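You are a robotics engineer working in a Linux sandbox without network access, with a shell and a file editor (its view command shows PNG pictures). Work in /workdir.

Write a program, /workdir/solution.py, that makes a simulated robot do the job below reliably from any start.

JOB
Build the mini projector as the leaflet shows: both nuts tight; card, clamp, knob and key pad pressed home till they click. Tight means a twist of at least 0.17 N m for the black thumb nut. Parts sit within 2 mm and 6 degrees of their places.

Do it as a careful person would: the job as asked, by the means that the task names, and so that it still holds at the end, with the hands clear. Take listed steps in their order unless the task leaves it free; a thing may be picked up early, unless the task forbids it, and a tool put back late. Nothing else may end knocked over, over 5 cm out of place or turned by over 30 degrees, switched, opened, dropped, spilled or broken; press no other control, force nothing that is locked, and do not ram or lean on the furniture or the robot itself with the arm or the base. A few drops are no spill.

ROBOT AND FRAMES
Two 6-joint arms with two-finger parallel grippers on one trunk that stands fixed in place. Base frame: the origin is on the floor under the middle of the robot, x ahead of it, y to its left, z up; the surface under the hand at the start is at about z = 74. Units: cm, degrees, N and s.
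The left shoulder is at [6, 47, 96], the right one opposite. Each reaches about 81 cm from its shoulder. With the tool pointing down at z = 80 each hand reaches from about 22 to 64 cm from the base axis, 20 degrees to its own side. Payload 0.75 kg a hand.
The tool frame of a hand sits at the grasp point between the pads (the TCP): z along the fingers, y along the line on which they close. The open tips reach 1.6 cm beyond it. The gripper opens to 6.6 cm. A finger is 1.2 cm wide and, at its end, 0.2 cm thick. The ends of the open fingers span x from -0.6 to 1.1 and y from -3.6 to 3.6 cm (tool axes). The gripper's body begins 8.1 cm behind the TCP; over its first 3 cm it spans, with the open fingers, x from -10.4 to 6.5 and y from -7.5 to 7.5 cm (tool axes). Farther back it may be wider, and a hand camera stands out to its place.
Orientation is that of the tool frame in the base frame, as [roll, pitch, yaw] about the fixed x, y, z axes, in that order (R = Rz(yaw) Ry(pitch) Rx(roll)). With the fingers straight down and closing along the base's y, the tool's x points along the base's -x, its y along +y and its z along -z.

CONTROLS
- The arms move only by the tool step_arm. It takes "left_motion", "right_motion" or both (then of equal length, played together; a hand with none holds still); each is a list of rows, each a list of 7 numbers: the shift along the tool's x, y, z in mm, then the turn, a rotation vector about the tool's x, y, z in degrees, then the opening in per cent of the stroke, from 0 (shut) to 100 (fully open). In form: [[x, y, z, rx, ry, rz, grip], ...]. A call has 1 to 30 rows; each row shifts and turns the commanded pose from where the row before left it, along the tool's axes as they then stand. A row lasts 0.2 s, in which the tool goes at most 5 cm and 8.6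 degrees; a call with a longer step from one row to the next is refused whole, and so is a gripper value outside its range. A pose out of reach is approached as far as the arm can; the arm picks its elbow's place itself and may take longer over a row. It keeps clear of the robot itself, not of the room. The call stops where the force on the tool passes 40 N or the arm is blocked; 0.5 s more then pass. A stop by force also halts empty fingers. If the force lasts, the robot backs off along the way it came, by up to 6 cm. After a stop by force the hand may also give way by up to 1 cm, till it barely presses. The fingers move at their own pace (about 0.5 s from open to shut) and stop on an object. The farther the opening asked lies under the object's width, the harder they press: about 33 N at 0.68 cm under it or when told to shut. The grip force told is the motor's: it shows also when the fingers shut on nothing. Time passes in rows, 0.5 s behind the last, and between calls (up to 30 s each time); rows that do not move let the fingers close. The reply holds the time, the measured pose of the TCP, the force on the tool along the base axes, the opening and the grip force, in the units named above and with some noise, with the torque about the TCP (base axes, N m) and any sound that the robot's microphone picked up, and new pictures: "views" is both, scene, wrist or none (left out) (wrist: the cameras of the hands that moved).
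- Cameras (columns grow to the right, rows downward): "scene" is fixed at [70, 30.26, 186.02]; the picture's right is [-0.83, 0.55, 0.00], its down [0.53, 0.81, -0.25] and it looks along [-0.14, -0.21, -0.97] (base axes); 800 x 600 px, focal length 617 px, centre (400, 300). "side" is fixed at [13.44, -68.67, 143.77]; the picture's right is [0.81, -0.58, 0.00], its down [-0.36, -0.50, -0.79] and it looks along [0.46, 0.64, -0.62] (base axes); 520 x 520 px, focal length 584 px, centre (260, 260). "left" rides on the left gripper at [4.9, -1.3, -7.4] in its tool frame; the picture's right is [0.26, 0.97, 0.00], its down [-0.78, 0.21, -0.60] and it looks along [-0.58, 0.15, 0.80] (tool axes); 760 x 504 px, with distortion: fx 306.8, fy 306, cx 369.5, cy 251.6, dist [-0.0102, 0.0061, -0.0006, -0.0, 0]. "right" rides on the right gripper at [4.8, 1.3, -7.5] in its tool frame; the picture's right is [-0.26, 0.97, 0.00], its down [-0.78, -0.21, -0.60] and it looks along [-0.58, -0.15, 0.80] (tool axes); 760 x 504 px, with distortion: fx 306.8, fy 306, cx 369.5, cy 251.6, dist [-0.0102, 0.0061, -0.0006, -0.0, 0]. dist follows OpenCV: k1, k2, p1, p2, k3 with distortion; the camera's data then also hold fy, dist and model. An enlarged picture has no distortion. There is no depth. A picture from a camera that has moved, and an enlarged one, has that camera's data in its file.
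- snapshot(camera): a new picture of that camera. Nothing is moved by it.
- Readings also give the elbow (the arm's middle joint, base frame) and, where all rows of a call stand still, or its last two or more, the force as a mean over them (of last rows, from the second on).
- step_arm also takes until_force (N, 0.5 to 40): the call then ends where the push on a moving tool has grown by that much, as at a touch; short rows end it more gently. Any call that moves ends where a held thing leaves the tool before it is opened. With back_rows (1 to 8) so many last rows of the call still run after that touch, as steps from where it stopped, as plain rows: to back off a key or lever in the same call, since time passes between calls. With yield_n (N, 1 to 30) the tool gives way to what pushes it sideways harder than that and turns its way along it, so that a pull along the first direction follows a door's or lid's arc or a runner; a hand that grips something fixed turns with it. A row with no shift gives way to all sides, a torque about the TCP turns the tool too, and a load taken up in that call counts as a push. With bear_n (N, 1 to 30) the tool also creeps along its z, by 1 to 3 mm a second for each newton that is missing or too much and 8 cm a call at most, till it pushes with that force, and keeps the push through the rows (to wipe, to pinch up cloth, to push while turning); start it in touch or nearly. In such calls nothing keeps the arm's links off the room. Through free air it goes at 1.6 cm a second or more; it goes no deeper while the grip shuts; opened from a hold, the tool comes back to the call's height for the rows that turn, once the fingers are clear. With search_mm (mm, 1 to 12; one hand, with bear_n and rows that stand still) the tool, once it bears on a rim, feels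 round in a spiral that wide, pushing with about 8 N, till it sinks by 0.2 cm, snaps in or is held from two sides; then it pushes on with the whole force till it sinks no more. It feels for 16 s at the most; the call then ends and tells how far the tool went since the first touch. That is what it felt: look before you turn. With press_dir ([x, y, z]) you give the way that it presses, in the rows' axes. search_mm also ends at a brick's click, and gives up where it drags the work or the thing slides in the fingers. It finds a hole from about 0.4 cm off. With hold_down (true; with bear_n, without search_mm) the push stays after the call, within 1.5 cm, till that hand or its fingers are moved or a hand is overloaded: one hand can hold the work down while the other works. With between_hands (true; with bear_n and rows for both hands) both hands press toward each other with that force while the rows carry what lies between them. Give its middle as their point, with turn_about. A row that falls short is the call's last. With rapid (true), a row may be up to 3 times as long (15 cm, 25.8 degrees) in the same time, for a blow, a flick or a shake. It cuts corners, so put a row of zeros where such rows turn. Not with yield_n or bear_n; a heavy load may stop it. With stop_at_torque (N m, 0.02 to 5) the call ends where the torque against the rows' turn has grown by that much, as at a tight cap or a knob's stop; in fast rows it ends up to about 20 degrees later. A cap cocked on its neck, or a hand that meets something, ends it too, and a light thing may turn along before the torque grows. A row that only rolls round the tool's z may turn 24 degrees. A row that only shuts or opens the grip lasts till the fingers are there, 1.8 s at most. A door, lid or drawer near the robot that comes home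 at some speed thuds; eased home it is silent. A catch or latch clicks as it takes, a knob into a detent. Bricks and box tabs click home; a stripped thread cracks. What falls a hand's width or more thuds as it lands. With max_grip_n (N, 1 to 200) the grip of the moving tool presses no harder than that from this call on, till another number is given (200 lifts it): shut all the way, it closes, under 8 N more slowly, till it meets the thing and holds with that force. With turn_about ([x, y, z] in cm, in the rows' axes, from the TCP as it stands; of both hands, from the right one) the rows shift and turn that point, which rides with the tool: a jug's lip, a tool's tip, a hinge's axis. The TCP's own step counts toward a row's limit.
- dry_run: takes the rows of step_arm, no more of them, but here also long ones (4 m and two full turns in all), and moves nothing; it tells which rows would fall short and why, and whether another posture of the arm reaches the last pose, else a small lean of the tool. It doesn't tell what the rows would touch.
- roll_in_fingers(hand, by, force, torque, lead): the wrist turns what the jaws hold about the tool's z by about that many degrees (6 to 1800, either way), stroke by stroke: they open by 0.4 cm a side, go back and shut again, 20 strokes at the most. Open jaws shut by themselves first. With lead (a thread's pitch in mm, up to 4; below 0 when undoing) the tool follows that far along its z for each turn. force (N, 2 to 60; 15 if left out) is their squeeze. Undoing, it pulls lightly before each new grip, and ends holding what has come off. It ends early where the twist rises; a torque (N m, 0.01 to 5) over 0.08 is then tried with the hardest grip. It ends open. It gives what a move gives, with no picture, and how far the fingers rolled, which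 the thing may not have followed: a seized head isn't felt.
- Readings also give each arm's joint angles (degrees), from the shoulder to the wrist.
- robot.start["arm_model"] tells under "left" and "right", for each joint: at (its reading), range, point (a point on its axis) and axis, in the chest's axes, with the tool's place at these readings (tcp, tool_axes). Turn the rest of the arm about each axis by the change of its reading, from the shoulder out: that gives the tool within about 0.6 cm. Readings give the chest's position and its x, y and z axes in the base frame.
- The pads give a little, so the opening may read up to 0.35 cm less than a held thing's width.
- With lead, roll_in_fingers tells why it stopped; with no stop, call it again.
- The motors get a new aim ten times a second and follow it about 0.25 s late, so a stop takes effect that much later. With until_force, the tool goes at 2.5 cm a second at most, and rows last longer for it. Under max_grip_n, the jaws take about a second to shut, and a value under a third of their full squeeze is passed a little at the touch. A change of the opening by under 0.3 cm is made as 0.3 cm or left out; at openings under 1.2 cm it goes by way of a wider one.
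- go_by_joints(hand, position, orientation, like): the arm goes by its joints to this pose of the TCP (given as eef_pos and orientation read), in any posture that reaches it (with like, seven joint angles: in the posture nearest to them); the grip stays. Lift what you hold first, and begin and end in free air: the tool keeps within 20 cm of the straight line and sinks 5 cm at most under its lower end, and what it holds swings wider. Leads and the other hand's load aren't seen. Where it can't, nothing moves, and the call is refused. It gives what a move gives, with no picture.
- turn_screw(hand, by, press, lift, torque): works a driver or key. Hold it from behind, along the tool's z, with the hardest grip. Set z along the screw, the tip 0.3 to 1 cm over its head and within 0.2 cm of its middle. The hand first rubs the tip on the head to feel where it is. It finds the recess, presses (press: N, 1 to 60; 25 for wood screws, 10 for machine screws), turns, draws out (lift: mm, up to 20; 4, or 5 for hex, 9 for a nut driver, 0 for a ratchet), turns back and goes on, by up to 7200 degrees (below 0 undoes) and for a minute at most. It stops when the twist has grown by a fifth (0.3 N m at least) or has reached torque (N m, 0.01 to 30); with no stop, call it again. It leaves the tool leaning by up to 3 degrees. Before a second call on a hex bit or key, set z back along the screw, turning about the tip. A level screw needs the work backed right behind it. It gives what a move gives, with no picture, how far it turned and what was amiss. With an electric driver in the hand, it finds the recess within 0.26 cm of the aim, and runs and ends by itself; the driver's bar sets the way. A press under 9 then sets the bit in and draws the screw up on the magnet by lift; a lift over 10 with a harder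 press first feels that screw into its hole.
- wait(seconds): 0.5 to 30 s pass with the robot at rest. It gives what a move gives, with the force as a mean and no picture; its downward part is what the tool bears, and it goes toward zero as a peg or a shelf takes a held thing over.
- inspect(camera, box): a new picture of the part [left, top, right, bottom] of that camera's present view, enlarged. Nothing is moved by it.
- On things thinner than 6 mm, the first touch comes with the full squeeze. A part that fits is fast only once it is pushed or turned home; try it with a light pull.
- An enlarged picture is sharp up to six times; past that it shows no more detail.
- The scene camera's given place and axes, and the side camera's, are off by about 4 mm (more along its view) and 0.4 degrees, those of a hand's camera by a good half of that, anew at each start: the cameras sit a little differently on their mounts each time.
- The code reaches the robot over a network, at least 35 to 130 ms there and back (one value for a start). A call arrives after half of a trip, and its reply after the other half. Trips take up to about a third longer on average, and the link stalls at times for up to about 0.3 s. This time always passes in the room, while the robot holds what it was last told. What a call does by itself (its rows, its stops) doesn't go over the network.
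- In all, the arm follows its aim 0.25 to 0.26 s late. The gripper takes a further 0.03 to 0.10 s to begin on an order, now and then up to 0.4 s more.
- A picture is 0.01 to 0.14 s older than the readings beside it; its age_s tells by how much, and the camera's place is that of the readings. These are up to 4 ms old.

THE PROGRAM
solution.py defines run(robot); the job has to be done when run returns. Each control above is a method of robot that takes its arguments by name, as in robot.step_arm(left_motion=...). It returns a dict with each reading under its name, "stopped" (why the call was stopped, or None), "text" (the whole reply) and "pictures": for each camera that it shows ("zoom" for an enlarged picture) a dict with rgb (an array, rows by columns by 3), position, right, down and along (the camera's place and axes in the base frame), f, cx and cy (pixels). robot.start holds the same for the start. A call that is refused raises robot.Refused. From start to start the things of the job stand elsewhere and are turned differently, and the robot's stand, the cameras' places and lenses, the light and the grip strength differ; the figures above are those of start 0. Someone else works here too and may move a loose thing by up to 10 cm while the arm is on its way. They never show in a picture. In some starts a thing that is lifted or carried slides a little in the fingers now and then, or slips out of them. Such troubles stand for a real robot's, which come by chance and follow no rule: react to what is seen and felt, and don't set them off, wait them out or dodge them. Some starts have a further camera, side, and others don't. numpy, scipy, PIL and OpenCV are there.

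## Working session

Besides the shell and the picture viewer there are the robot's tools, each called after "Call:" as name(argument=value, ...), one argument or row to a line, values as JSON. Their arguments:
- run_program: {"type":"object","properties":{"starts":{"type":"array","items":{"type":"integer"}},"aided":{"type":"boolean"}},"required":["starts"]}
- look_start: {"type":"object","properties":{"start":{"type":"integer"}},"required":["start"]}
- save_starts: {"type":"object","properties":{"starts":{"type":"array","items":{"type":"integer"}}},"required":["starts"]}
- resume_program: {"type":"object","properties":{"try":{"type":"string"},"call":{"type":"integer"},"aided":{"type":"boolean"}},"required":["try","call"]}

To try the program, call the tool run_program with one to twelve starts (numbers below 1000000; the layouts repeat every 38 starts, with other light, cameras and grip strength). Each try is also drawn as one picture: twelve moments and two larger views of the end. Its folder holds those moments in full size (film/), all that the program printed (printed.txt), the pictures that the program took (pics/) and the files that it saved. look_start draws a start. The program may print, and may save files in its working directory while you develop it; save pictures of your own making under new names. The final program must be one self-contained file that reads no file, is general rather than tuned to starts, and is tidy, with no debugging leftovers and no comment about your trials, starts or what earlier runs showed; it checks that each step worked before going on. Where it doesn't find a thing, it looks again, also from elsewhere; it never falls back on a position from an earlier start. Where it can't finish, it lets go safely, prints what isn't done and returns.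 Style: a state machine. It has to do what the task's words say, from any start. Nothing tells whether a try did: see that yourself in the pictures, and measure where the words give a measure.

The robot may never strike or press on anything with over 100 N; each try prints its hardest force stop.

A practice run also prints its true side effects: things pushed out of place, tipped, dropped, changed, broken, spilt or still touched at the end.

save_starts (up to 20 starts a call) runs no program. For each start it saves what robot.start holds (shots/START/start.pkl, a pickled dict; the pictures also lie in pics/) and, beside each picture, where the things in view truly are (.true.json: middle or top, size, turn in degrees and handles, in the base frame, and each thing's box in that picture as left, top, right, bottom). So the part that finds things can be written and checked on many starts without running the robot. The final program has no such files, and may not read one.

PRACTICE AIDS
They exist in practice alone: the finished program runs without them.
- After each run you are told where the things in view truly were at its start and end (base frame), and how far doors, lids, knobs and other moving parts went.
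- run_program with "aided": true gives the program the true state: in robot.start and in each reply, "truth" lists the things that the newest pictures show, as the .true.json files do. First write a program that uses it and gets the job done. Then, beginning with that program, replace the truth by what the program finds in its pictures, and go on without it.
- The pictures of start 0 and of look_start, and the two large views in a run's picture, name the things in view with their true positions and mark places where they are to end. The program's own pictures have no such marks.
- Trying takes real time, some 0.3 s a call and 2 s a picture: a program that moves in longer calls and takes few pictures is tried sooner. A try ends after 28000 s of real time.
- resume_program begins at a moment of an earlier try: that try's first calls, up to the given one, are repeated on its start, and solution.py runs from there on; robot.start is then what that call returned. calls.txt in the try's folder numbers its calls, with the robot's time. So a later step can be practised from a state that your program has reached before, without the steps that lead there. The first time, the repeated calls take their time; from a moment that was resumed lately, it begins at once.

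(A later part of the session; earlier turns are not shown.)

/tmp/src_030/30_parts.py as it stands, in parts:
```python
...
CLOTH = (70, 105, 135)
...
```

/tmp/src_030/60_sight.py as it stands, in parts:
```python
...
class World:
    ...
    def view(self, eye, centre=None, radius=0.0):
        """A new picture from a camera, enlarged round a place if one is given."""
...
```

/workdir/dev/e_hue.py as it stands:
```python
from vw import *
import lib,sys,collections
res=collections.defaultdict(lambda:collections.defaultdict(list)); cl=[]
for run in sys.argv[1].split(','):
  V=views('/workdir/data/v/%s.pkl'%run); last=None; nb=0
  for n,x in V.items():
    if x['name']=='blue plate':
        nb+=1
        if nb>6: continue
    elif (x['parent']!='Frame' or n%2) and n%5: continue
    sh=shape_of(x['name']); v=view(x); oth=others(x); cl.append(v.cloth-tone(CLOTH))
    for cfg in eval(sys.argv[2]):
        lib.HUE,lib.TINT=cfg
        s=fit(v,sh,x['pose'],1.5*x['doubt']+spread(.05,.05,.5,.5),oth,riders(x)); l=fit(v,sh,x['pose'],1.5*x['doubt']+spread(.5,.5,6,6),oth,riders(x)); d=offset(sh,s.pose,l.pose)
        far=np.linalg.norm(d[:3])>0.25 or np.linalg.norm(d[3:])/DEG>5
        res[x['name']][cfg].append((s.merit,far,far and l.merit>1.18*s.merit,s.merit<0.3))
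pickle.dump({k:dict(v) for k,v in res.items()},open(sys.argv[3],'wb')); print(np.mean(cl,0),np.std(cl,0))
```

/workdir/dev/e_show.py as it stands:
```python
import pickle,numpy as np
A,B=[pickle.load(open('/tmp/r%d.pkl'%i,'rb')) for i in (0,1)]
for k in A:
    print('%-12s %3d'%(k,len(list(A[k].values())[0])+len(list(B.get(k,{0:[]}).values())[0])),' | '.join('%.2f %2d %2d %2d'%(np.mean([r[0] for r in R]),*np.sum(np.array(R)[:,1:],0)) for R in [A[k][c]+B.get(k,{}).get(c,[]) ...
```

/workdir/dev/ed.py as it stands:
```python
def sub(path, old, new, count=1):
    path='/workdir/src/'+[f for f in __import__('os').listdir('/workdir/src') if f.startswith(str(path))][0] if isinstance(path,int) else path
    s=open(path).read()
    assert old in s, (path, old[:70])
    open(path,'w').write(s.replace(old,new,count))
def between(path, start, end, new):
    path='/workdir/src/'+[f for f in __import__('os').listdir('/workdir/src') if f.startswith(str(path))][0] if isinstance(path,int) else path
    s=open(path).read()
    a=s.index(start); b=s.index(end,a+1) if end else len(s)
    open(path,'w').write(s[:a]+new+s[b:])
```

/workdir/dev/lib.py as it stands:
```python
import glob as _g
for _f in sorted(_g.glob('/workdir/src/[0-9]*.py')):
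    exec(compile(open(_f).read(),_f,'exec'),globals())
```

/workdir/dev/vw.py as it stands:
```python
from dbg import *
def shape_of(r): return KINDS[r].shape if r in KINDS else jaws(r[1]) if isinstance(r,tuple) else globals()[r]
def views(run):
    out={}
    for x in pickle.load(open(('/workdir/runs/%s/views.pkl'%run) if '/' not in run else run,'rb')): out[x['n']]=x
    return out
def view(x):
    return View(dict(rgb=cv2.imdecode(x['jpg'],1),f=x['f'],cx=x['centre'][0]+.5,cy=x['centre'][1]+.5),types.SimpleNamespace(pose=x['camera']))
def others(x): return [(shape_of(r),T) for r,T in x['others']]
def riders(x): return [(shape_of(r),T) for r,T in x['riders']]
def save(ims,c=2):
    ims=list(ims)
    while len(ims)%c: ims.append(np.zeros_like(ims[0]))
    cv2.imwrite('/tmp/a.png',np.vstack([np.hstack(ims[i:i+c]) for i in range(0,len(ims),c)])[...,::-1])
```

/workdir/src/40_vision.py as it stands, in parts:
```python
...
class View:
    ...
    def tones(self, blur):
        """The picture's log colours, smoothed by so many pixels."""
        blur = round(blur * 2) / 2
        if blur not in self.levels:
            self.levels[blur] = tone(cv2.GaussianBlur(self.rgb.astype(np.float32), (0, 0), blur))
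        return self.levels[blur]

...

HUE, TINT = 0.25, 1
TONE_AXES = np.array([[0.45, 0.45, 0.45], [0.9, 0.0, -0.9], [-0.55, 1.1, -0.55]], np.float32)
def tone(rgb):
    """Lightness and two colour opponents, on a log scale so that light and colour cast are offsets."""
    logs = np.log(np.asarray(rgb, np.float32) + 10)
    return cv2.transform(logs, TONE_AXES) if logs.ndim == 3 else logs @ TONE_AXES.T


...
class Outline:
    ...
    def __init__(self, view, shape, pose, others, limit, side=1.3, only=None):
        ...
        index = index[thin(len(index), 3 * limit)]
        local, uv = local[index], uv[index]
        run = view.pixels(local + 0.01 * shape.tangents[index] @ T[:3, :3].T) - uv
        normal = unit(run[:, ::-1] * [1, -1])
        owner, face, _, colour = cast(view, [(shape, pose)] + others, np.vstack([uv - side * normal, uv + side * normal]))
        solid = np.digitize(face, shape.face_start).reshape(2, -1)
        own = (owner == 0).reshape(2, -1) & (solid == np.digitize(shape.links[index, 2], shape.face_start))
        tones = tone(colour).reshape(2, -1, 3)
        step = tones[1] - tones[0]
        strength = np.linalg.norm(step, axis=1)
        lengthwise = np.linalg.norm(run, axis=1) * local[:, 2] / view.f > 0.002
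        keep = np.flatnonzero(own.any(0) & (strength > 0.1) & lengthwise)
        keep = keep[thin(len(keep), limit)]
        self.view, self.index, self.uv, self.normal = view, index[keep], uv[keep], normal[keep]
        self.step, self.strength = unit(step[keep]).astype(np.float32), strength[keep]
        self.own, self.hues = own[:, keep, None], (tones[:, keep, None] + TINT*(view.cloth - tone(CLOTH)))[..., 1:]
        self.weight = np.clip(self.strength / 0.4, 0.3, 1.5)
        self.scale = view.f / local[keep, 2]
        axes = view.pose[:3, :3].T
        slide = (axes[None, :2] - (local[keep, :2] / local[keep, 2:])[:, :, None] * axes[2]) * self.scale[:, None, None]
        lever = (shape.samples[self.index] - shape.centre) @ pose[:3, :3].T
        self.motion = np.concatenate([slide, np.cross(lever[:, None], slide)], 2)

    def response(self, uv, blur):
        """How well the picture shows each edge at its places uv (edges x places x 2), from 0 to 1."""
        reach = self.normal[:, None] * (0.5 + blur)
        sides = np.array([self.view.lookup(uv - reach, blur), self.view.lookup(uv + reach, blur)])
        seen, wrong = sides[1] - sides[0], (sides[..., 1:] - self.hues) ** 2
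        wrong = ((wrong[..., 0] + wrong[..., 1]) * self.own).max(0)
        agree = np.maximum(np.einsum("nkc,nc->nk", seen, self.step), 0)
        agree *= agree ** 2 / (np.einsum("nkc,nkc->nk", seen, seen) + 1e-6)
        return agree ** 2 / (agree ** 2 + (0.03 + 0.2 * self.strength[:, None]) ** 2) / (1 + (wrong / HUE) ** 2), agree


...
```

```bash
cd /workdir/dev; export OMP_NUM_THREADS=1 OPENBLAS_NUM_THREADS=1; cat > /tmp/e.py <<'E'
from ed import *
sub(40,'''        step = tones[1] - tones[0]
''','''        trust = np.ones((len(uv), 3), np.float32)
        trust[:, 0] = 1 / np.hypot(1, np.linalg.norm((tones[1] - tones[0])[:, 1:], axis=1) / SHADE)
        step = (tones[1] - tones[0]) * trust
''')
sub(40,'''        self.own, self.hues = own[:, keep, None], (tones[:, keep, None] + TINT*(view.cloth - tone(CLOTH)))[..., 1:]
''','''        self.trust, self.hues = trust[keep, None], tones[:, keep, None, 1:]
        self.fussy = own[:, keep, None] / (HUE + TINT * (self.hues ** 2).sum(-1))
''')
sub(40,'''sides[1] - sides[0], (sides''','''(sides[1] - sides[0]) * self.trust, (sides''')
sub(40,'''* self.own).max(0)''','''* self.fussy).max(0)''')
sub(40,'''(wrong / HUE) ** 2''','''wrong ** 2''')
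sub(40,'HUE, TINT = 0.25, 1','HUE, TINT, SHADE = 0.25, 1, 1')
E
PYTHONPATH=.:$PYTHONPATH python /tmp/e.py; sed -i 's/lib.HUE,lib.TINT=cfg/lib.HUE,lib.TINT,lib.SHADE=cfg/' e_hue.py;  C="[(1e3,1,1e3),(1e3,1,.5),(1e3,1,.25),(.3,.5,.5),(.3,.3,.25)]"; time (python e_hue.py 030_0,030_2,030_3,030_4 "$C" /tmp/r0.pkl & python e_hue.py 030_7,030_8,030_9,030_10,030_5 "$C" /tmp/r1.pkl; wait); python e_show.py
```

```text
[ 0.029  0.107 -0.022] [0.192 0.041 0.011]
[-0.106  0.075 -0.025] [0.169 0.043 0.014]
chassis      114 0.57  1  0  0 | 0.58  1  0  1 | 0.60  1  0  0 | 0.58  1  0  0 | 0.60  1  0  1
keypad        31 0.53  0  0  0 | 0.54  0  0  0 | 0.56  1  0  0 | 0.54  0  0  0 | 0.56  0  0  0
nut           45 0.48 29  1  0 | 0.47 24  0  0 | 0.45 29  0  1 | 0.46 22  1  0 | 0.45 24  0  0
board         33 0.54  0  0  0 | 0.52  0  0  0 | 0.50  0  0  0 | 0.51  0  0  0 | 0.49  0  0  0
speaker       25 0.56  5  0  0 | 0.55  5  0  0 | 0.53  5  0  0 | 0.55  5  0  0 | 0.53  5  0  0
stand          3 0.58  0  0  0 | 0.58  0  0  0 | 0.59  0  0  0 | 0.58  0  0  0 | 0.58  0  0  0
card          23 0.45  6  0  0 | 0.47  6  0  1 | 0.48  4  0  1 | 0.45  3  0  2 | 0.44  2  0  2
funnel        29 0.62  0  0  0 | 0.62  0  0  0 | 0.61  0  0  0 | 0.61  0  0  0 | 0.60  0  0  0
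lamp          31 0.55  5  0  0 | 0.56  3  0  0 | 0.56  5  0  0 | 0.55  4  0  0 | 0.55  5  0  0
orange plate  22 0.52  4  0  0 | 0.58  2  0  0 | 0.58  4  0  0 | 0.56  2  0  0 | 0.55  3  0  0
rack          17 0.60  0  0  0 | 0.60  0  0  0 | 0.60  0  0  0 | 0.60  0  0  0 | 0.59  0  0  0
white plate   43 0.63  6  0  0 | 0.62  3  0  0 | 0.61  1  0  0 | 0.62  6  0  0 | 0.61  4  0  0
blue plate    54 0.47 14  4  1 | 0.51 12  4  1 | 0.52 12  1  1 | 0.47 20  4  1 | 0.48 19  4  1
fan           22 0.47 10  1  0 | 0.45 12  3  0 | 0.43 11  0  0 | 0.43 11  2  0 | 0.42 12  1  1
mirror        20 0.50  0  0  0 | 0.53  0  0  0 | 0.55  0  0  0 | 0.51  0  0  0 | 0.52  1  0  0
lens          24 0.43 11  4  5 | 0.40 11  5  5 | 0.38 13  4  5 | 0.38 11  3  5 | 0.36 11  4  5
clamp         26 0.48  3  0  0 | 0.52  2  1  0 | 0.52  1  1  0 | 0.47  2  1  0 | 0.45  2  1  1
cover         22 0.56  1  1  0 | 0.55  1  1  0 | 0.54  1  1  0 | 0.55  1  1  0 | 0.54  1  1  0
projector     34 0.61  7  1  0 | 0.60  8  2  0 | 0.56  6  0  0 | 0.60  6  1  0 | 0.56  5  1  0
knob          17 0.43 10  0  2 | 0.45  7  0  1 | 0.48  5  0  1 | 0.44  9  0  1 | 0.47  7  0  1
real	3m34.911s
user	6m36.371s
sys	0m6.849s
```

```bash
cd /workdir; ls; wc -l src/*; diff -r /tmp/src_030 src | head -100
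```

```text
build.sh
data
dev
pics
runs
shots
solution.py
src
start0
     4 src/05_note.py
   168 src/10_geom.py
   108 src/20_shape.py
   278 src/30_parts.py
   284 src/40_vision.py
    73 src/45_match.py
    83 src/50_belief.py
   205 src/55_arm.py
   299 src/60_sight.py
   266 src/70_plan.py
   571 src/80_job.py
  2339 total
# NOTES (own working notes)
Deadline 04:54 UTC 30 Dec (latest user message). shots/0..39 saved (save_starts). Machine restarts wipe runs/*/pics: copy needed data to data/
diff -r /tmp/src_030/40_vision.py src/40_vision.py
51,54c51,53
<     def departure(self):
<         """Each pixel's tone less that of the blue table cloth."""
<         tones = self.tones(0.5)
<         some = tones[::3, ::3]
---
>     def cloth(self):
>         """The tone that the blue table cloth has in this picture."""
>         some = self.tones(1.0)[::3, ::3]
56c55,59
<         return tones - (np.median(some[blue], axis=0) if blue.mean() > 0.03 else tone(CLOTH))
---
>         return np.median(some[blue], axis=0) if blue.mean() > 0.03 else tone(CLOTH)
> 
>     @functools.cached_property
>     def departure(self):
>         return self.tones(0.5) - self.cloth
70a74
> HUE, TINT, SHADE = 0.25, 1, 1
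135c139,141
<         step = tones[1] - tones[0]
---
>         trust = np.ones((len(uv), 3), np.float32)
>         trust[:, 0] = 1 / np.hypot(1, np.linalg.norm((tones[1] - tones[0])[:, 1:], axis=1) / SHADE)
>         step = (tones[1] - tones[0]) * trust
141a148,149
>         self.trust, self.hues = trust[keep, None], tones[:, keep, None, 1:]
>         self.fussy = own[:, keep, None] / (HUE + TINT * (self.hues ** 2).sum(-1))
152c160,162
<         seen = self.view.lookup(uv + reach, blur) - self.view.lookup(uv - reach, blur)
---
>         sides = np.array([self.view.lookup(uv - reach, blur), self.view.lookup(uv + reach, blur)])
>         seen, wrong = (sides[1] - sides[0]) * self.trust, (sides[..., 1:] - self.hues) ** 2
>         wrong = ((wrong[..., 0] + wrong[..., 1]) * self.fussy).max(0)
155c165
<         return agree ** 2 / (agree ** 2 + (0.03 + 0.2 * self.strength[:, None]) ** 2), agree
---
>         return agree ** 2 / (agree ** 2 + (0.03 + 0.2 * self.strength[:, None]) ** 2) / (1 + wrong ** 2), agree
```

```bash
cd /workdir; cat src/80_job.py
```

```text
# ---------------------------------------------------------------- the job, as a state machine

IN_HAND = np.diag(np.square([0.12, 0.04, 0.12, 1.2 * DEG, 2.5 * DEG, 1.2 * DEG]))
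SET_FREE, NUDGED = spread(0.12, 0.12, 2, 2), spread(0.07, 0.003, 0.02, 0.4)
ROCKING = ((2.5, 0.12), (4.5, 0.22), (7.0, 0.32))
CATCH = {None: 0.0, "click": 0.2, "screw": 0.55}
STROKE, TIGHT = 160.0, 0.17
MOST_TROUBLES = 40


class Job:
    """Each state is a method that returns the next one."""

    def __init__(self, robot):
        self.robot, self.world = robot, World(robot)
        self.planner, self.arms = Planner(self.world), self.world.arms
        self.chassis, self.bench = self.world.named("chassis"), None
        self.steps, self.troubles, self.fumbles = list(LEAFLET_STEPS), 0, 0
        self.arm = self.thing = self.leg = self.step = self.host = self.turned = None

    def run(self):
        state = self.survey
        while state:
            note("state", self, state.__name__)
            try:
                state = state()
            except (Trouble, self.robot.Refused) as trouble:
                print("%s: %s" % (state.__name__, trouble))
                self.troubles += 1
                state = self.recover if self.troubles < MOST_TROUBLES + 5 else None
        print("not done: " + ", ".join(step.name for step in self.steps) if self.steps else "the projector is built")

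    @property
    def holding(self):
        return self.thing is not None and self.thing.held

    @property
    def seating(self):
        return self.step is not None and self.leg.final

    # -- moving about

    def carried(self, arm):
        return [thing for thing in self.world.things if thing.parent is arm.tool]

    def travel(self, arm, pose):
        """Goes by the joints between two high poses, drawing the hand in and up as far as it takes to pass everything."""
        if arm.adrift:
            arm.jump(arm.pose)
        start, end = inverse(arm.hand, arm.pose), inverse(arm.hand, pose)
        if np.isnan([start, end]).any():
            raise Trouble("a pose is out of reach")
        load = self.carried(arm)
        parts = [(shape, inv(arm.pose) @ T) for shape, T in arm.hand_items()] + [(thing.shape, thing.local) for thing in load]
        obstacles, tucked = self.world.obstacles(*load), np.array([0, -5, 92, 0, 93, 0])

        def pose_at(t, tuck):
            q = start + t * (end - start)
            return forward(arm.hand, q + tuck * math.sin(math.pi * t) ** 0.7 * (tucked - q) * (0, 1, 1, 1, 1, 0))

        best = (-np.inf, 0)
        for tuck in (0, 0.15, 0.35, 0.65, 1):
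            poses = [pose_at(t, tuck) for t in np.linspace(0, 1, 21)]
            distance, angle = np.sum([gap(*pair) for pair in zip(poses, poses[1:])], axis=0)
            tests = np.linspace(0, 1, 3 + int(distance / 2 + angle / 20))[1:-1]
            room = min(clearance(shape, pose_at(t, tuck) @ T, obstacles, 0.8) for t in tests for shape, T in parts)
            best = max(best, (room, -tuck, max(distance / 3.5, angle / 7)))
            if room >= 0.8 or distance < 3:
                break
        count = 1 + int(1.3 * best[2])
        eased = np.linspace(0, 1, count + 1)[1:]
        arm.glide([pose_at(min(1.0, 0.35 * t + 0.65 * t * t * (3 - 2 * t)), -best[1]) for t in eased] + [pose])

    def headroom(self, arm):
        """How far the hand, with what it holds, has to rise before it can travel."""
        return TRAVEL_HEIGHT - min([apply(arm.pose, HAND_CORNERS)[:, 2].min()] + [
            apply(thing.pose, thing.shape.vertices)[:, 2].min() for thing in self.carried(arm)])

    def rise(self, arm):
        if self.headroom(arm) > 0.5:
            arm.glide(line(arm.pose, raised(arm.pose, self.headroom(arm))))

    def park(self, arm):
        if not arm.parked:
            pose = tool_down(14, -72 * MIRROR[arm.hand], 106, -70 * MIRROR[arm.hand])
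            if arm.aim is None:
                arm.jump(pose)
            else:
                self.rise(arm)
                self.travel(arm, pose)
            arm.parked = True

    def take_over(self, hand):
        """Makes this hand the working one; the other gets out of its way."""
        for arm in self.arms.values():
            if arm.hand != hand:
                self.park(arm)
        self.arm = self.arms[hand]
        self.rise(self.arm)

    def viewpoint(self, arm, point, distance, swing=0.0):
        """A pose from which the hand's camera sees a place, turned by swing from facing away from the shoulder; or None."""
        bearing = math.atan2(*(point - SHOULDER[arm.hand])[1::-1]) / DEG
        for lean in (0, 15, 30):
            pose = turn(2, bearing) @ turn(1, -lean) @ turn(2, swing) @ turn(1, 180)
            sight = pose[:3, :3] @ unit([-0.3, 0, 1])
            pose[:3, 3] = point - distance * sight - pose[:3, :3] @ arm.mount[:3, 3]
            if strain(arm.hand, pose) < 2.5 and clearance(PALM, pose, self.world.obstacles(), 2.5) > 2:
                return pose
        return None

    def peer(self, arm, point, distance, swing=0.0):
        """Brings a hand's camera to see a place; False if it cannot get there."""
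        pose = self.viewpoint(arm, point, distance, swing)
        if pose is not None:
            if not self.carried(arm):
                arm.grip = FULL_OPENING
            self.travel(arm, pose)
        return pose is not None

    def look(self, thing, slacks):
        """Measures a thing, after the thing it sits in. Returns the picture, and which of them is not there."""
        view = self.world.view(self.arm.hand, thing.centre, thing.shape.radius + 2)
        host_seen = not thing.host or self.world.measure(view, thing.host, slacks)
        if thing.host and host_seen and self.world.measure(view, thing, SNUG, 0.22) or self.world.measure(view, thing, slacks):
            return view, None
        return view, thing if host_seen else thing.host

    def audit(self):
        moved = self.world.audit()
        if moved:
            raise Trouble("the %s has been moved" % moved[0].name)

    # -- finding things

    def calibrate(self):
        """A hand looks at a large thing from several sides, which shows the errors of its joints and camera."""
        arm = self.arm
        large = [t for t in self.world.things if t.known and t.kind.large and t.name != "leaflet" and not t.parent]
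        target = min(large, key=lambda t: np.linalg.norm(t.centre - SHOULDER[arm.hand]) - 15 * (t is self.chassis), default=None)
        for swing, distance in ((-70, 27), (0, 29), (70, 24)) if target else ():
            if self.peer(arm, target.centre, distance, swing):
                view = self.world.view(arm.hand)
                self.world.measure_fingers(view, arm)
                for thing in sorted(large, key=lambda t: t is not target):
                    if view.inside(view.project(thing.centre), 40) and np.linalg.norm(thing.centre - target.centre) < 30:
                        self.world.measure(view, thing, WIDE, 0.35)
        arm.calibrated = True
        return self.choose

    def survey(self):
        """Both arms stand aside and the scene camera looks the table over."""
        for arm in self.arms.values():
            self.park(arm)
        self.world.discover("scene")
        if self.needed():
            self.world.discover("scene", tumbled=True)
        for thing in self.world.things:
            thing.sought = False
        return self.sweep if self.needed() else self.choose

    def needed(self):
        """The things still to be worked with whose place is not known."""
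        names = {step.name for step in self.steps} | {self.chassis.name}
        return [thing for thing in self.world.things if (thing.name in names or thing.sought) and not thing.known and not thing.seated]

    def sweep(self):
        """The hands look for what the scene camera could not see."""
        for x, y in ((24, 14), (24, -14), (25, 42), (25, -38), (45, 25), (45, -25), (62, 18), (62, -18), (60, 50), (58, -42)):
            self.take_over("left" if y > 0 else "right")
            if not self.arm.calibrated:
                self.calibrate()
            if self.peer(self.arm, np.array([x + 4, y, TABLE]), 32, math.copysign(min(70, 4 * (55 - abs(y))), y) * (x < 30)):
                self.world.discover(self.arm.hand, tumbled=self.troubles > 0)
            if not self.needed():
                return self.choose
        raise Trouble("cannot find the " + ", ".join(thing.name for thing in self.needed()))

    # -- deciding

    def choose(self):
        """Picks the next errand: clearing the bench, setting the chassis there, or the leaflet's next step."""
        if not self.steps or self.troubles >= MOST_TROUBLES:
            return self.let_go if self.holding else self.finish
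        if self.needed():
            return self.survey
        if self.turned is not None:
            self.take_over(self.leg.hand)
            return self.screw
        legs = self.carry_on() if self.holding else self.prepare() or self.next_step()
        if not legs:
            if self.holding:
                return self.let_go
            raise Trouble("no way to take the " + self.thing.name)
        self.leg = legs[0]
        note("plan", self, legs)
        self.take_over(self.leg.hand)
        return self.carry if self.holding else self.approach if self.arm.calibrated else self.calibrate

    def prepare(self):
        """The legs of the next carry that sets up the work place, if there is one."""
        self.step = self.host = None
        if len(self.steps) < len(LEAFLET_STEPS):
            return []
        if self.bench is None:
            self.bench = self.planner.bench(self.chassis)
        loose, hits = self.planner.in_the_way(self.bench[None])
        moving = gap(self.chassis.pose, self.bench)[0] > 3 or gap(self.chassis.pose, self.bench)[1] > 12
        self.world.reserved = [(Shape([box(13, 10, (0, 7), GREY, True)], 5), self.bench)]
        for self.thing, hit in zip(loose, hits[:, 0]):
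            if self.thing.moves < 2 and (hit and moving or self.planner.shut_in(self.thing, self.bench)):
                legs = self.planner.aside(self.thing)[1]
                if legs:
                    return legs
        self.thing, self.world.reserved = self.chassis, []
        if moving and not hits.any() and self.chassis.moves < 2:
            return self.planner.to_table(self.chassis, self.bench[None], np.zeros(1))[1]
        return []

    def next_step(self):
        self.step = self.steps[0]
        self.host = self.world.named(self.step.host)
        (_, legs), self.thing = min(((self.planner.to_seat(thing, self.step, self.host), thing) for thing in self.world.things
                                     if thing.name == self.step.name and not thing.seated), key=lambda plan: plan[0][0])
        return legs

    def carry_on(self):
        """The legs for a thing that is already in the hand: on to its goal, or else down on the table."""
        legs = []
        if self.step and self.fumbles < 2:
            legs = self.planner.to_seat(self.thing, self.step, self.host)[1]
        elif self.thing is self.chassis:
            legs = self.planner.to_table(self.chassis, self.bench[None], np.zeros(1))[1]
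        if not legs and self.fumbles < 4:
            self.step, legs = None, self.planner.aside(self.thing)[1]
        return legs

    # -- taking

    def approach(self):
        """Goes to where the camera sees the part from close by, and checks that the plan still holds."""
        arm, thing, grip = self.arm, self.thing, self.leg.grip
        arm.grip = min(FULL_OPENING, grip.span + 0.1 + self.leg.spare)
        pose = thing.pose @ grip.pose @ shift(z=-7.5)
        pose = raised(pose, max(0.0, TRAVEL_HEIGHT - apply(pose, HAND_CORNERS)[:, 2].min()))
        if strain(arm.hand, pose) > 20 or clearance(PALM, pose, self.world.obstacles()) < 0.8:
            pose = raised(thing.pose @ grip.pose, lift_for(thing.shape, thing.pose))
        self.travel(arm, pose)
        before = thing.pose
        view, gone = self.look(thing, WIDE)
        if gone:
            self.world.forget(gone)
            self.world.discover(arm.hand)
            raise Trouble("the %s is not where it was" % gone.name)
        self.audit()
        distance, angle = gap(before, thing.pose)
        flipped = not thing.parent and thing.kind.twins[-1][0, 0] > -0.5 and thing.kind.twins is not ROUND and self.world.turned_round(view, thing)
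        return self.choose if flipped or distance > 2 or angle > 10 else self.grasp

    def grasp(self):
        """Looks once more from just above the part, sinks round it and shuts the fingers."""
        arm, thing, grip = self.arm, self.thing, self.leg.grip
        pose = thing.pose @ grip.pose
        clear = apply(thing.pose, thing.shape.vertices)[:, 2].max() - apply(pose, PINCH)[2]
        above = raised(pose, max(clear + 2 * RUN_IN, min(lift_for(thing.shape, thing.pose), arm.pose[2, 3] - pose[2, 3])))
        arm.line_up(raised(pose, clear), line(arm.pose, above) * (gap(arm.pose, above)[0] > 1.5) + line(above, raised(pose, clear + 2 * RUN_IN)))
        if self.look(thing, NARROW)[1] or gap(pose, thing.pose @ grip.pose)[0] > 0.6:
            raise Trouble("the %s has moved" % thing.name)
        pose = thing.pose @ grip.pose
        arm.creep(raised(pose, clear), 0.4, 0.5)
        arm.creep(raised(pose, clear), -clear, 0.3, until_force=15)
        if np.linalg.norm(arm.miss(pose)[:2]) > 0.25 or not -0.12 < arm.miss(pose)[2] < 0.25:
            arm.settle(pose)
        if np.linalg.norm(arm.miss(pose)) > 0.45:
            raise Trouble("the fingers do not get down to the " + thing.name)
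        arm.set_grip(grip.width - 0.9, max_grip_n=200)
        note("grip", self)
        if not max(grip.width - 0.45, 0.15) < arm.opening < grip.span + 0.25:
            raise Trouble("the fingers did not close on the " + thing.name)
        turned = np.clip((grip.span - arm.opening - 0.1) / (grip.span - grip.width), 0, 1) if grip.span > grip.width else 1.0
        thing.attach(arm.tool, arm.pose @ squared(inv(arm.pose) @ thing.pose, grip, turned), IN_HAND * (9 if grip.span > grip.width else 1))
        thing.grip, self.fumbles = grip, 0
        return self.lift

    def lift(self):
        arm, thing = self.arm, self.thing
        overhang = PLATFORM.high[0] + 1 - apply(thing.pose, thing.shape.vertices)[:, 0].min()
        first = shift(max(0.0, overhang), 0, 1.8) @ arm.pose
        arm.glide(line(arm.pose, first, 0.8) + line(first, raised(first, max(0.0, self.headroom(arm) - 1.8))))
        if self.leg.grip.span > self.leg.grip.width or thing.kind.large:
            self.check_hold(self.world.view(arm.hand, thing.centre, thing.shape.radius + 2))
        return self.carry

    def fingers_full(self):
        return self.arm.opening > max(self.thing.grip.width - 0.55, 0.12)

    def check_hold(self, view):
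        if not self.fingers_full():
            raise Trouble("the %s has left the fingers" % self.thing.name)
        if not self.world.measure(view, self.thing, NARROW + ((0.8, 30),), 0.2):
            raise Trouble("the %s does not show in the fingers" % self.thing.name)

    # -- placing

    def goal(self):
        """The tool pose that would put the held part in its place."""
        goal = self.leg.goal
        if self.seating:
            goal = min((self.host.pose @ self.step.seat @ twin for twin in self.thing.kind.twins), key=lambda T: gap(T, goal)[1])
        return goal @ inv(self.thing.local)

    def close_view(self):
        return self.world.view(self.arm.hand, self.thing.centre, 12 if self.thing.kind.large else 6.5)

    def sight(self, host_in_view=True):
        """One picture for both the held part and the place it goes to."""
        view = self.close_view()
        self.check_hold(view)
        if self.seating and host_in_view:
            self.sight_work(view)

    def sight_work(self, view):
        if not self.world.measure(view, self.chassis, NARROW):
            self.world.forget(self.chassis)
            raise Trouble("the %s is not where it was" % self.chassis.name)
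        if self.host is not self.chassis:
            self.world.measure(view, self.host, SNUG)

    def carry(self):
        """Brings the part over its goal. If it has slid in the fingers, the plan is made anew."""
        arm, thing = self.arm, self.thing
        pose = raised(self.goal(), lift_for(thing.shape, self.leg.goal))
        beside = [shift(*side * pose[:2, 1]) @ pose for side in (13, -13)] if self.seating and thing.kind.large else [pose]
        self.travel(arm, min(beside, key=lambda T: strain(arm.hand, T) + gap(T, arm.pose)[0] / 30))
        self.sight()
        if not self.seating:
            self.audit()
        distance, angle = gap(inv(squared(thing.local, thing.grip)), self.leg.grip.pose)
        if (distance > 0.45 or angle > 8) and self.fumbles < 3:
            self.fumbles += 0.5
            return self.choose
        if len(beside) > 1:
            arm.glide(line(arm.pose, raised(self.goal(), lift_for(thing.shape, self.leg.goal))))
        return self.insert if self.seating else self.set_down

    def height(self):
        """How far the held part's foot is above its place."""
        return -self.arm.miss(self.goal(), self.thing.local[:3, 3])[2]

    def way_down(self, gate):
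        """Poses that bring the held part squarely over a gate and down toward it."""
        arm = self.arm
        above = raised(gate, max(arm.pose[2, 3] - gate[2, 3], 2 * RUN_IN))
        return line(arm.pose, above) + line(above, raised(gate, 2 * RUN_IN))

    def set_down(self):
        arm, goal = self.arm, self.goal()
        arm.line_up(goal, self.way_down(goal), 0.0)
        arm.creep(goal, 0.3, 0.5)
        arm.creep(goal, -0.3)
        return self.release

    def insert(self):
        """Lowers the part into its seat. If it cannot be rocked in, it is lifted and aimed anew."""
        arm, depth, large = self.arm, self.step.depth, self.thing.kind.large
        arm.heard = ""
        for attempt in range(4):
            mouth = 5.6 if large and not attempt else depth
            gate = raised(self.goal(), mouth)
            arm.line_up(gate, self.way_down(gate), 0.5 if large else 1.0)
            self.sight(not large)
            gate = raised(self.goal(), mouth)
            for height, gain in ((2.2, 0.5), (1.2, 0.4), (0.75, 0.5), (0.35, 0.4), (-0.5, 0.0)):
                if height + depth - mouth < arm.height - 0.3:
                    arm.creep(gate, height + depth - mouth, gain)
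            note("descend", self, self.height(), depth, arm.miss(self.goal(), self.thing.local[:3, 3]))
            if self.height() < depth - 0.35 and self.step.finish != "screw":
                arm.creep(gate, -mouth - 0.25)
            if self.work_in():
                return self.press if self.step.finish == "click" else self.release
        raise Trouble("the %s does not enter its seat" % self.thing.name)

    def work_in(self):
        """Rocks the part down, more firmly while it sticks. True if a picture then shows it at the bottom."""
        arm, catch, level = self.arm, CATCH[self.step.finish], 0
        for _ in range(9):
            if self.height() < catch + 0.12 or level == len(ROCKING):
                self.world.measure(self.close_view(), self.thing, NARROW)
                if self.height() < catch + 0.2 or level == len(ROCKING):
                    break
            if "snap" in arm.heard:
                break
            before, (force, size) = self.height(), ROCKING[level]
            arm.rock(raised(self.goal(), max(catch, before - 0.3)), force, size if before > self.step.depth - 0.4 else min(size, 0.15))
            note("rock", self, level, before)
            level += self.height() > before - 0.15
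        return "snap" in arm.heard or self.height() < (self.step.depth - 0.2 if self.step.finish else 0.2)

    def press(self):
        """Pushes the part home through the grip, harder and harder until it clicks."""
        arm = self.arm
        pose = raised(arm.pose, -max(0.0, min(self.height(), 0.25)))
        for force in (10, 15, 20):
            note("press", self, force, self.height())
            if "snap" in arm.heard:
                break
            arm.send([arm.leaning(pose, force)] * 2)
        note("press", self, 0, self.height())
        return self.release

    def release(self):
        arm, thing = self.arm, self.thing
        if self.seating:
            arm.send([arm.leaning(arm.pose, 0)])
            thing.attach(self.host, thing.pose, SET_FREE)
            self.chassis.loosen(NUDGED)
        else:
            self.world.lay(thing, thing.pose)
            thing.fade(0.0, spread(0.4, 0.02, 0.1, 3))
            thing.moves += 1
        if self.seating and self.step.finish == "screw":
            self.turned = 0.0
            return self.screw
        self.withdraw(self.leg.grip.span + (0.5 if self.seating else 1.0))
        if self.seating and self.step.finish == "click" and "snap" not in arm.heard:
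            return self.push_home
        return self.verify if self.seating else self.choose

    def withdraw(self, opening):
        arm = self.arm
        arm.set_grip(opening)
        arm.glide(line(arm.pose, raised(arm.pose, max(5.0, self.headroom(arm))), 1.5))

    def round_nut(self):
        """The tool pose with the fingers round the nut on its stud, and the wrist at the start of a stroke."""
        pose = shift(*apply(self.host.pose, self.step.seat[:3, 3])) @ turn(0, 180) @ shift(z=-TIP - 0.55)
        return pose @ turn(2, -STROKE - MIRROR[self.arm.hand] * self.arm.angles(pose)[5]) @ shift(-0.1)

    def regrip(self):
        """Opens the fingers, winds the wrist back, looks where the stud is now and takes the nut anew."""
        arm = self.arm
        arm.set_grip(3.8)
        if arm.miss(self.round_nut())[2] < -2:
            self.travel(arm, raised(self.round_nut(), 6))
            self.sight_work(self.close_view())
            arm.glide(line(arm.pose, self.round_nut(), 1.0))
        else:
            arm.play(arm.roll_rows(-STROKE - arm.roll, 24))
        self.chassis.loosen(NUDGED * 9)
        self.sight_work(self.close_view())
        pose = self.round_nut()
        arm.glide([pose] * 2)
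        for _ in range(3):
            if np.linalg.norm(arm.miss(pose)) > 0.13:
                arm.settle(pose)
        arm.set_grip(0)
        if not self.leg.grip.width - 0.45 < arm.opening < self.leg.grip.width + 0.25:
            self.turned = None
            self.world.forget(self.thing)
            raise Trouble("the nut is not on its stud")

    def screw(self):
        """Runs the nut down stroke by stroke till the twist stops the wrist, then makes sure of that twist."""
        arm, limit = self.arm, TIGHT + 0.05
        for _ in range(14):
            self.regrip()
            stopped = arm.play(arm.roll_rows(2 * STROKE, 24 if self.turned < 1400 else 9), stop_at_torque=limit)
            self.turned += arm.roll + STROKE
            note("stroke", self, self.turned, stopped)
            for _ in range(4 if stopped and self.fingers_full() else 0):
                arm.play(arm.roll_rows(2.5, 1.25) + arm.rows_to([arm.aim] * 2))
                note("stroke", self, self.turned, "")
                if arm.twist > limit + 0.03:
                    self.withdraw(3.8)
                    return self.verify
            if stopped and self.turned > 1800:
                limit = max(TIGHT, limit - 0.02)
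        raise Trouble("the nut does not get tight")

    def push_home(self):
        """Presses on the part's top with the shut fingertips until it clicks."""
        arm, thing = self.arm, self.thing
        self.look(thing, NARROW)
        top = apply(thing.pose, (0, 0, thing.shape.high[2]))
        bearing = math.atan2(*(top - SHOULDER[arm.hand])[1::-1]) / DEG
        pose = min((shift(*top) @ turn(2, bearing) @ turn(1, -lean) @ turn(2, heading(thing.pose) + quarter - bearing) @ turn(1, 180)
                    @ shift(-TIP_MIDDLE, 0, -TIP) for lean in (0, 10, 20) for quarter in (0, 180)), key=lambda T: strain(arm.hand, T))
        arm.grip = 0.0
        self.travel(arm, raised(pose, 5))
        arm.line_up(pose, self.way_down(pose))
        arm.creep(pose, 0.4, 0.5)
        arm.creep(pose, -0.2)
        for force in (14, 20, 25, 29, 33):
            stopped = arm.play(arm.rows_to([arm.leaning(pose, force)] * 2))
            note("press", self, force, -arm.miss(pose)[2])
            if stopped or "snap" in arm.heard:
                break
        arm.send([arm.leaning(arm.pose, 0)])
        arm.grip = 3.0
        arm.glide(line(arm.pose, raised(pose, 5), 1.5))
        return self.verify

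    def verify(self):
        """Looks whether the part sits in its place, from other sides too if the first picture does not tell."""
        arm, thing, best = self.arm, self.thing, 0.0
        seat = self.step.seat @ min(thing.kind.twins, key=lambda T: gap(self.step.seat @ T, thing.local)[1])
        for swing in (None, 60, -60, 0):
            if swing is None or self.peer(arm, thing.centre, 22, swing):
                view = self.close_view()
                self.world.measure(view, self.chassis, SNUG if thing.kind.large else NARROW)
                snug, loose = self.world.sits(view, thing, self.host.pose @ seat)
                best = max(best, snug)
                if snug > max(0.25, loose.merit - 0.07) or (self.turned or 0) > 1400:
                    best = 1.0
                    break
                if loose.merit > max(0.3, 2 * best):
                    thing.attach(self.host, loose.pose, spread(0.2, 0.2, 3, 3))
                    raise Trouble("the %s does not sit right" % thing.name)
        if best < 0.22:
            self.world.forget(thing)
            raise Trouble("the %s does not show in its seat" % thing.name)
        thing.attach(self.host, self.host.pose @ seat, spread(0.025, 0.01, 0.2, 0.3))
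        thing.seated, self.turned = True, None
        if self.steps.pop(0).name == "cover":
            self.world.close_up(self.chassis)
        return self.choose

    # -- when something went wrong

    def recover(self):
        """Gets the hand clear. What it still holds, it keeps."""
        arm, thing = self.arm, self.thing
        if arm is None:
            return self.choose
        arm.set_grip(arm.grip)
        if self.holding and not self.fingers_full():
            self.world.forget(thing)
        if self.carried(arm):
            self.fumbles += 1
        else:
            arm.set_grip(max(arm.grip, arm.opening + 0.6), max_grip_n=200)
        if self.leg and thing:
            thing.shunned.append((self.leg.hand, self.leg.grip.pose))
        self.rise(arm)
        return self.choose

    def let_go(self):
        """Lowers what is held till it touches a free part of the table, and opens the fingers."""
        thing = self.thing
        self.take_over(thing.parent.parent.hand)
        arm = self.arm
        spots = np.array([(x, y) for x in range(24, 60, 3) for y in range(-36, 46, 3)], float)
        poses = np.array([shift(*spot - thing.centre[:2]) @ arm.pose for spot in spots])
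        room = np.minimum(self.world.room(spots, thing) - thing.shape.radius, 4)
        self.travel(arm, poses[np.argmax(room - strain(arm.hand, poses))])
        low = raised(arm.pose, self.headroom(arm) - (TRAVEL_HEIGHT - TABLE) - 0.3)
        arm.play(arm.rows_to(arm.aims_along([arm.angles(pose) for pose in line(arm.pose, low, 1.0)])), until_force=12)
        self.world.forget(thing)
        arm.set_grip(arm.opening + 1.0)
        self.rise(arm)
        return self.choose

    def finish(self):
        for arm in self.arms.values():
            self.park(arm)


def run(robot):
    Job(robot).run()
```

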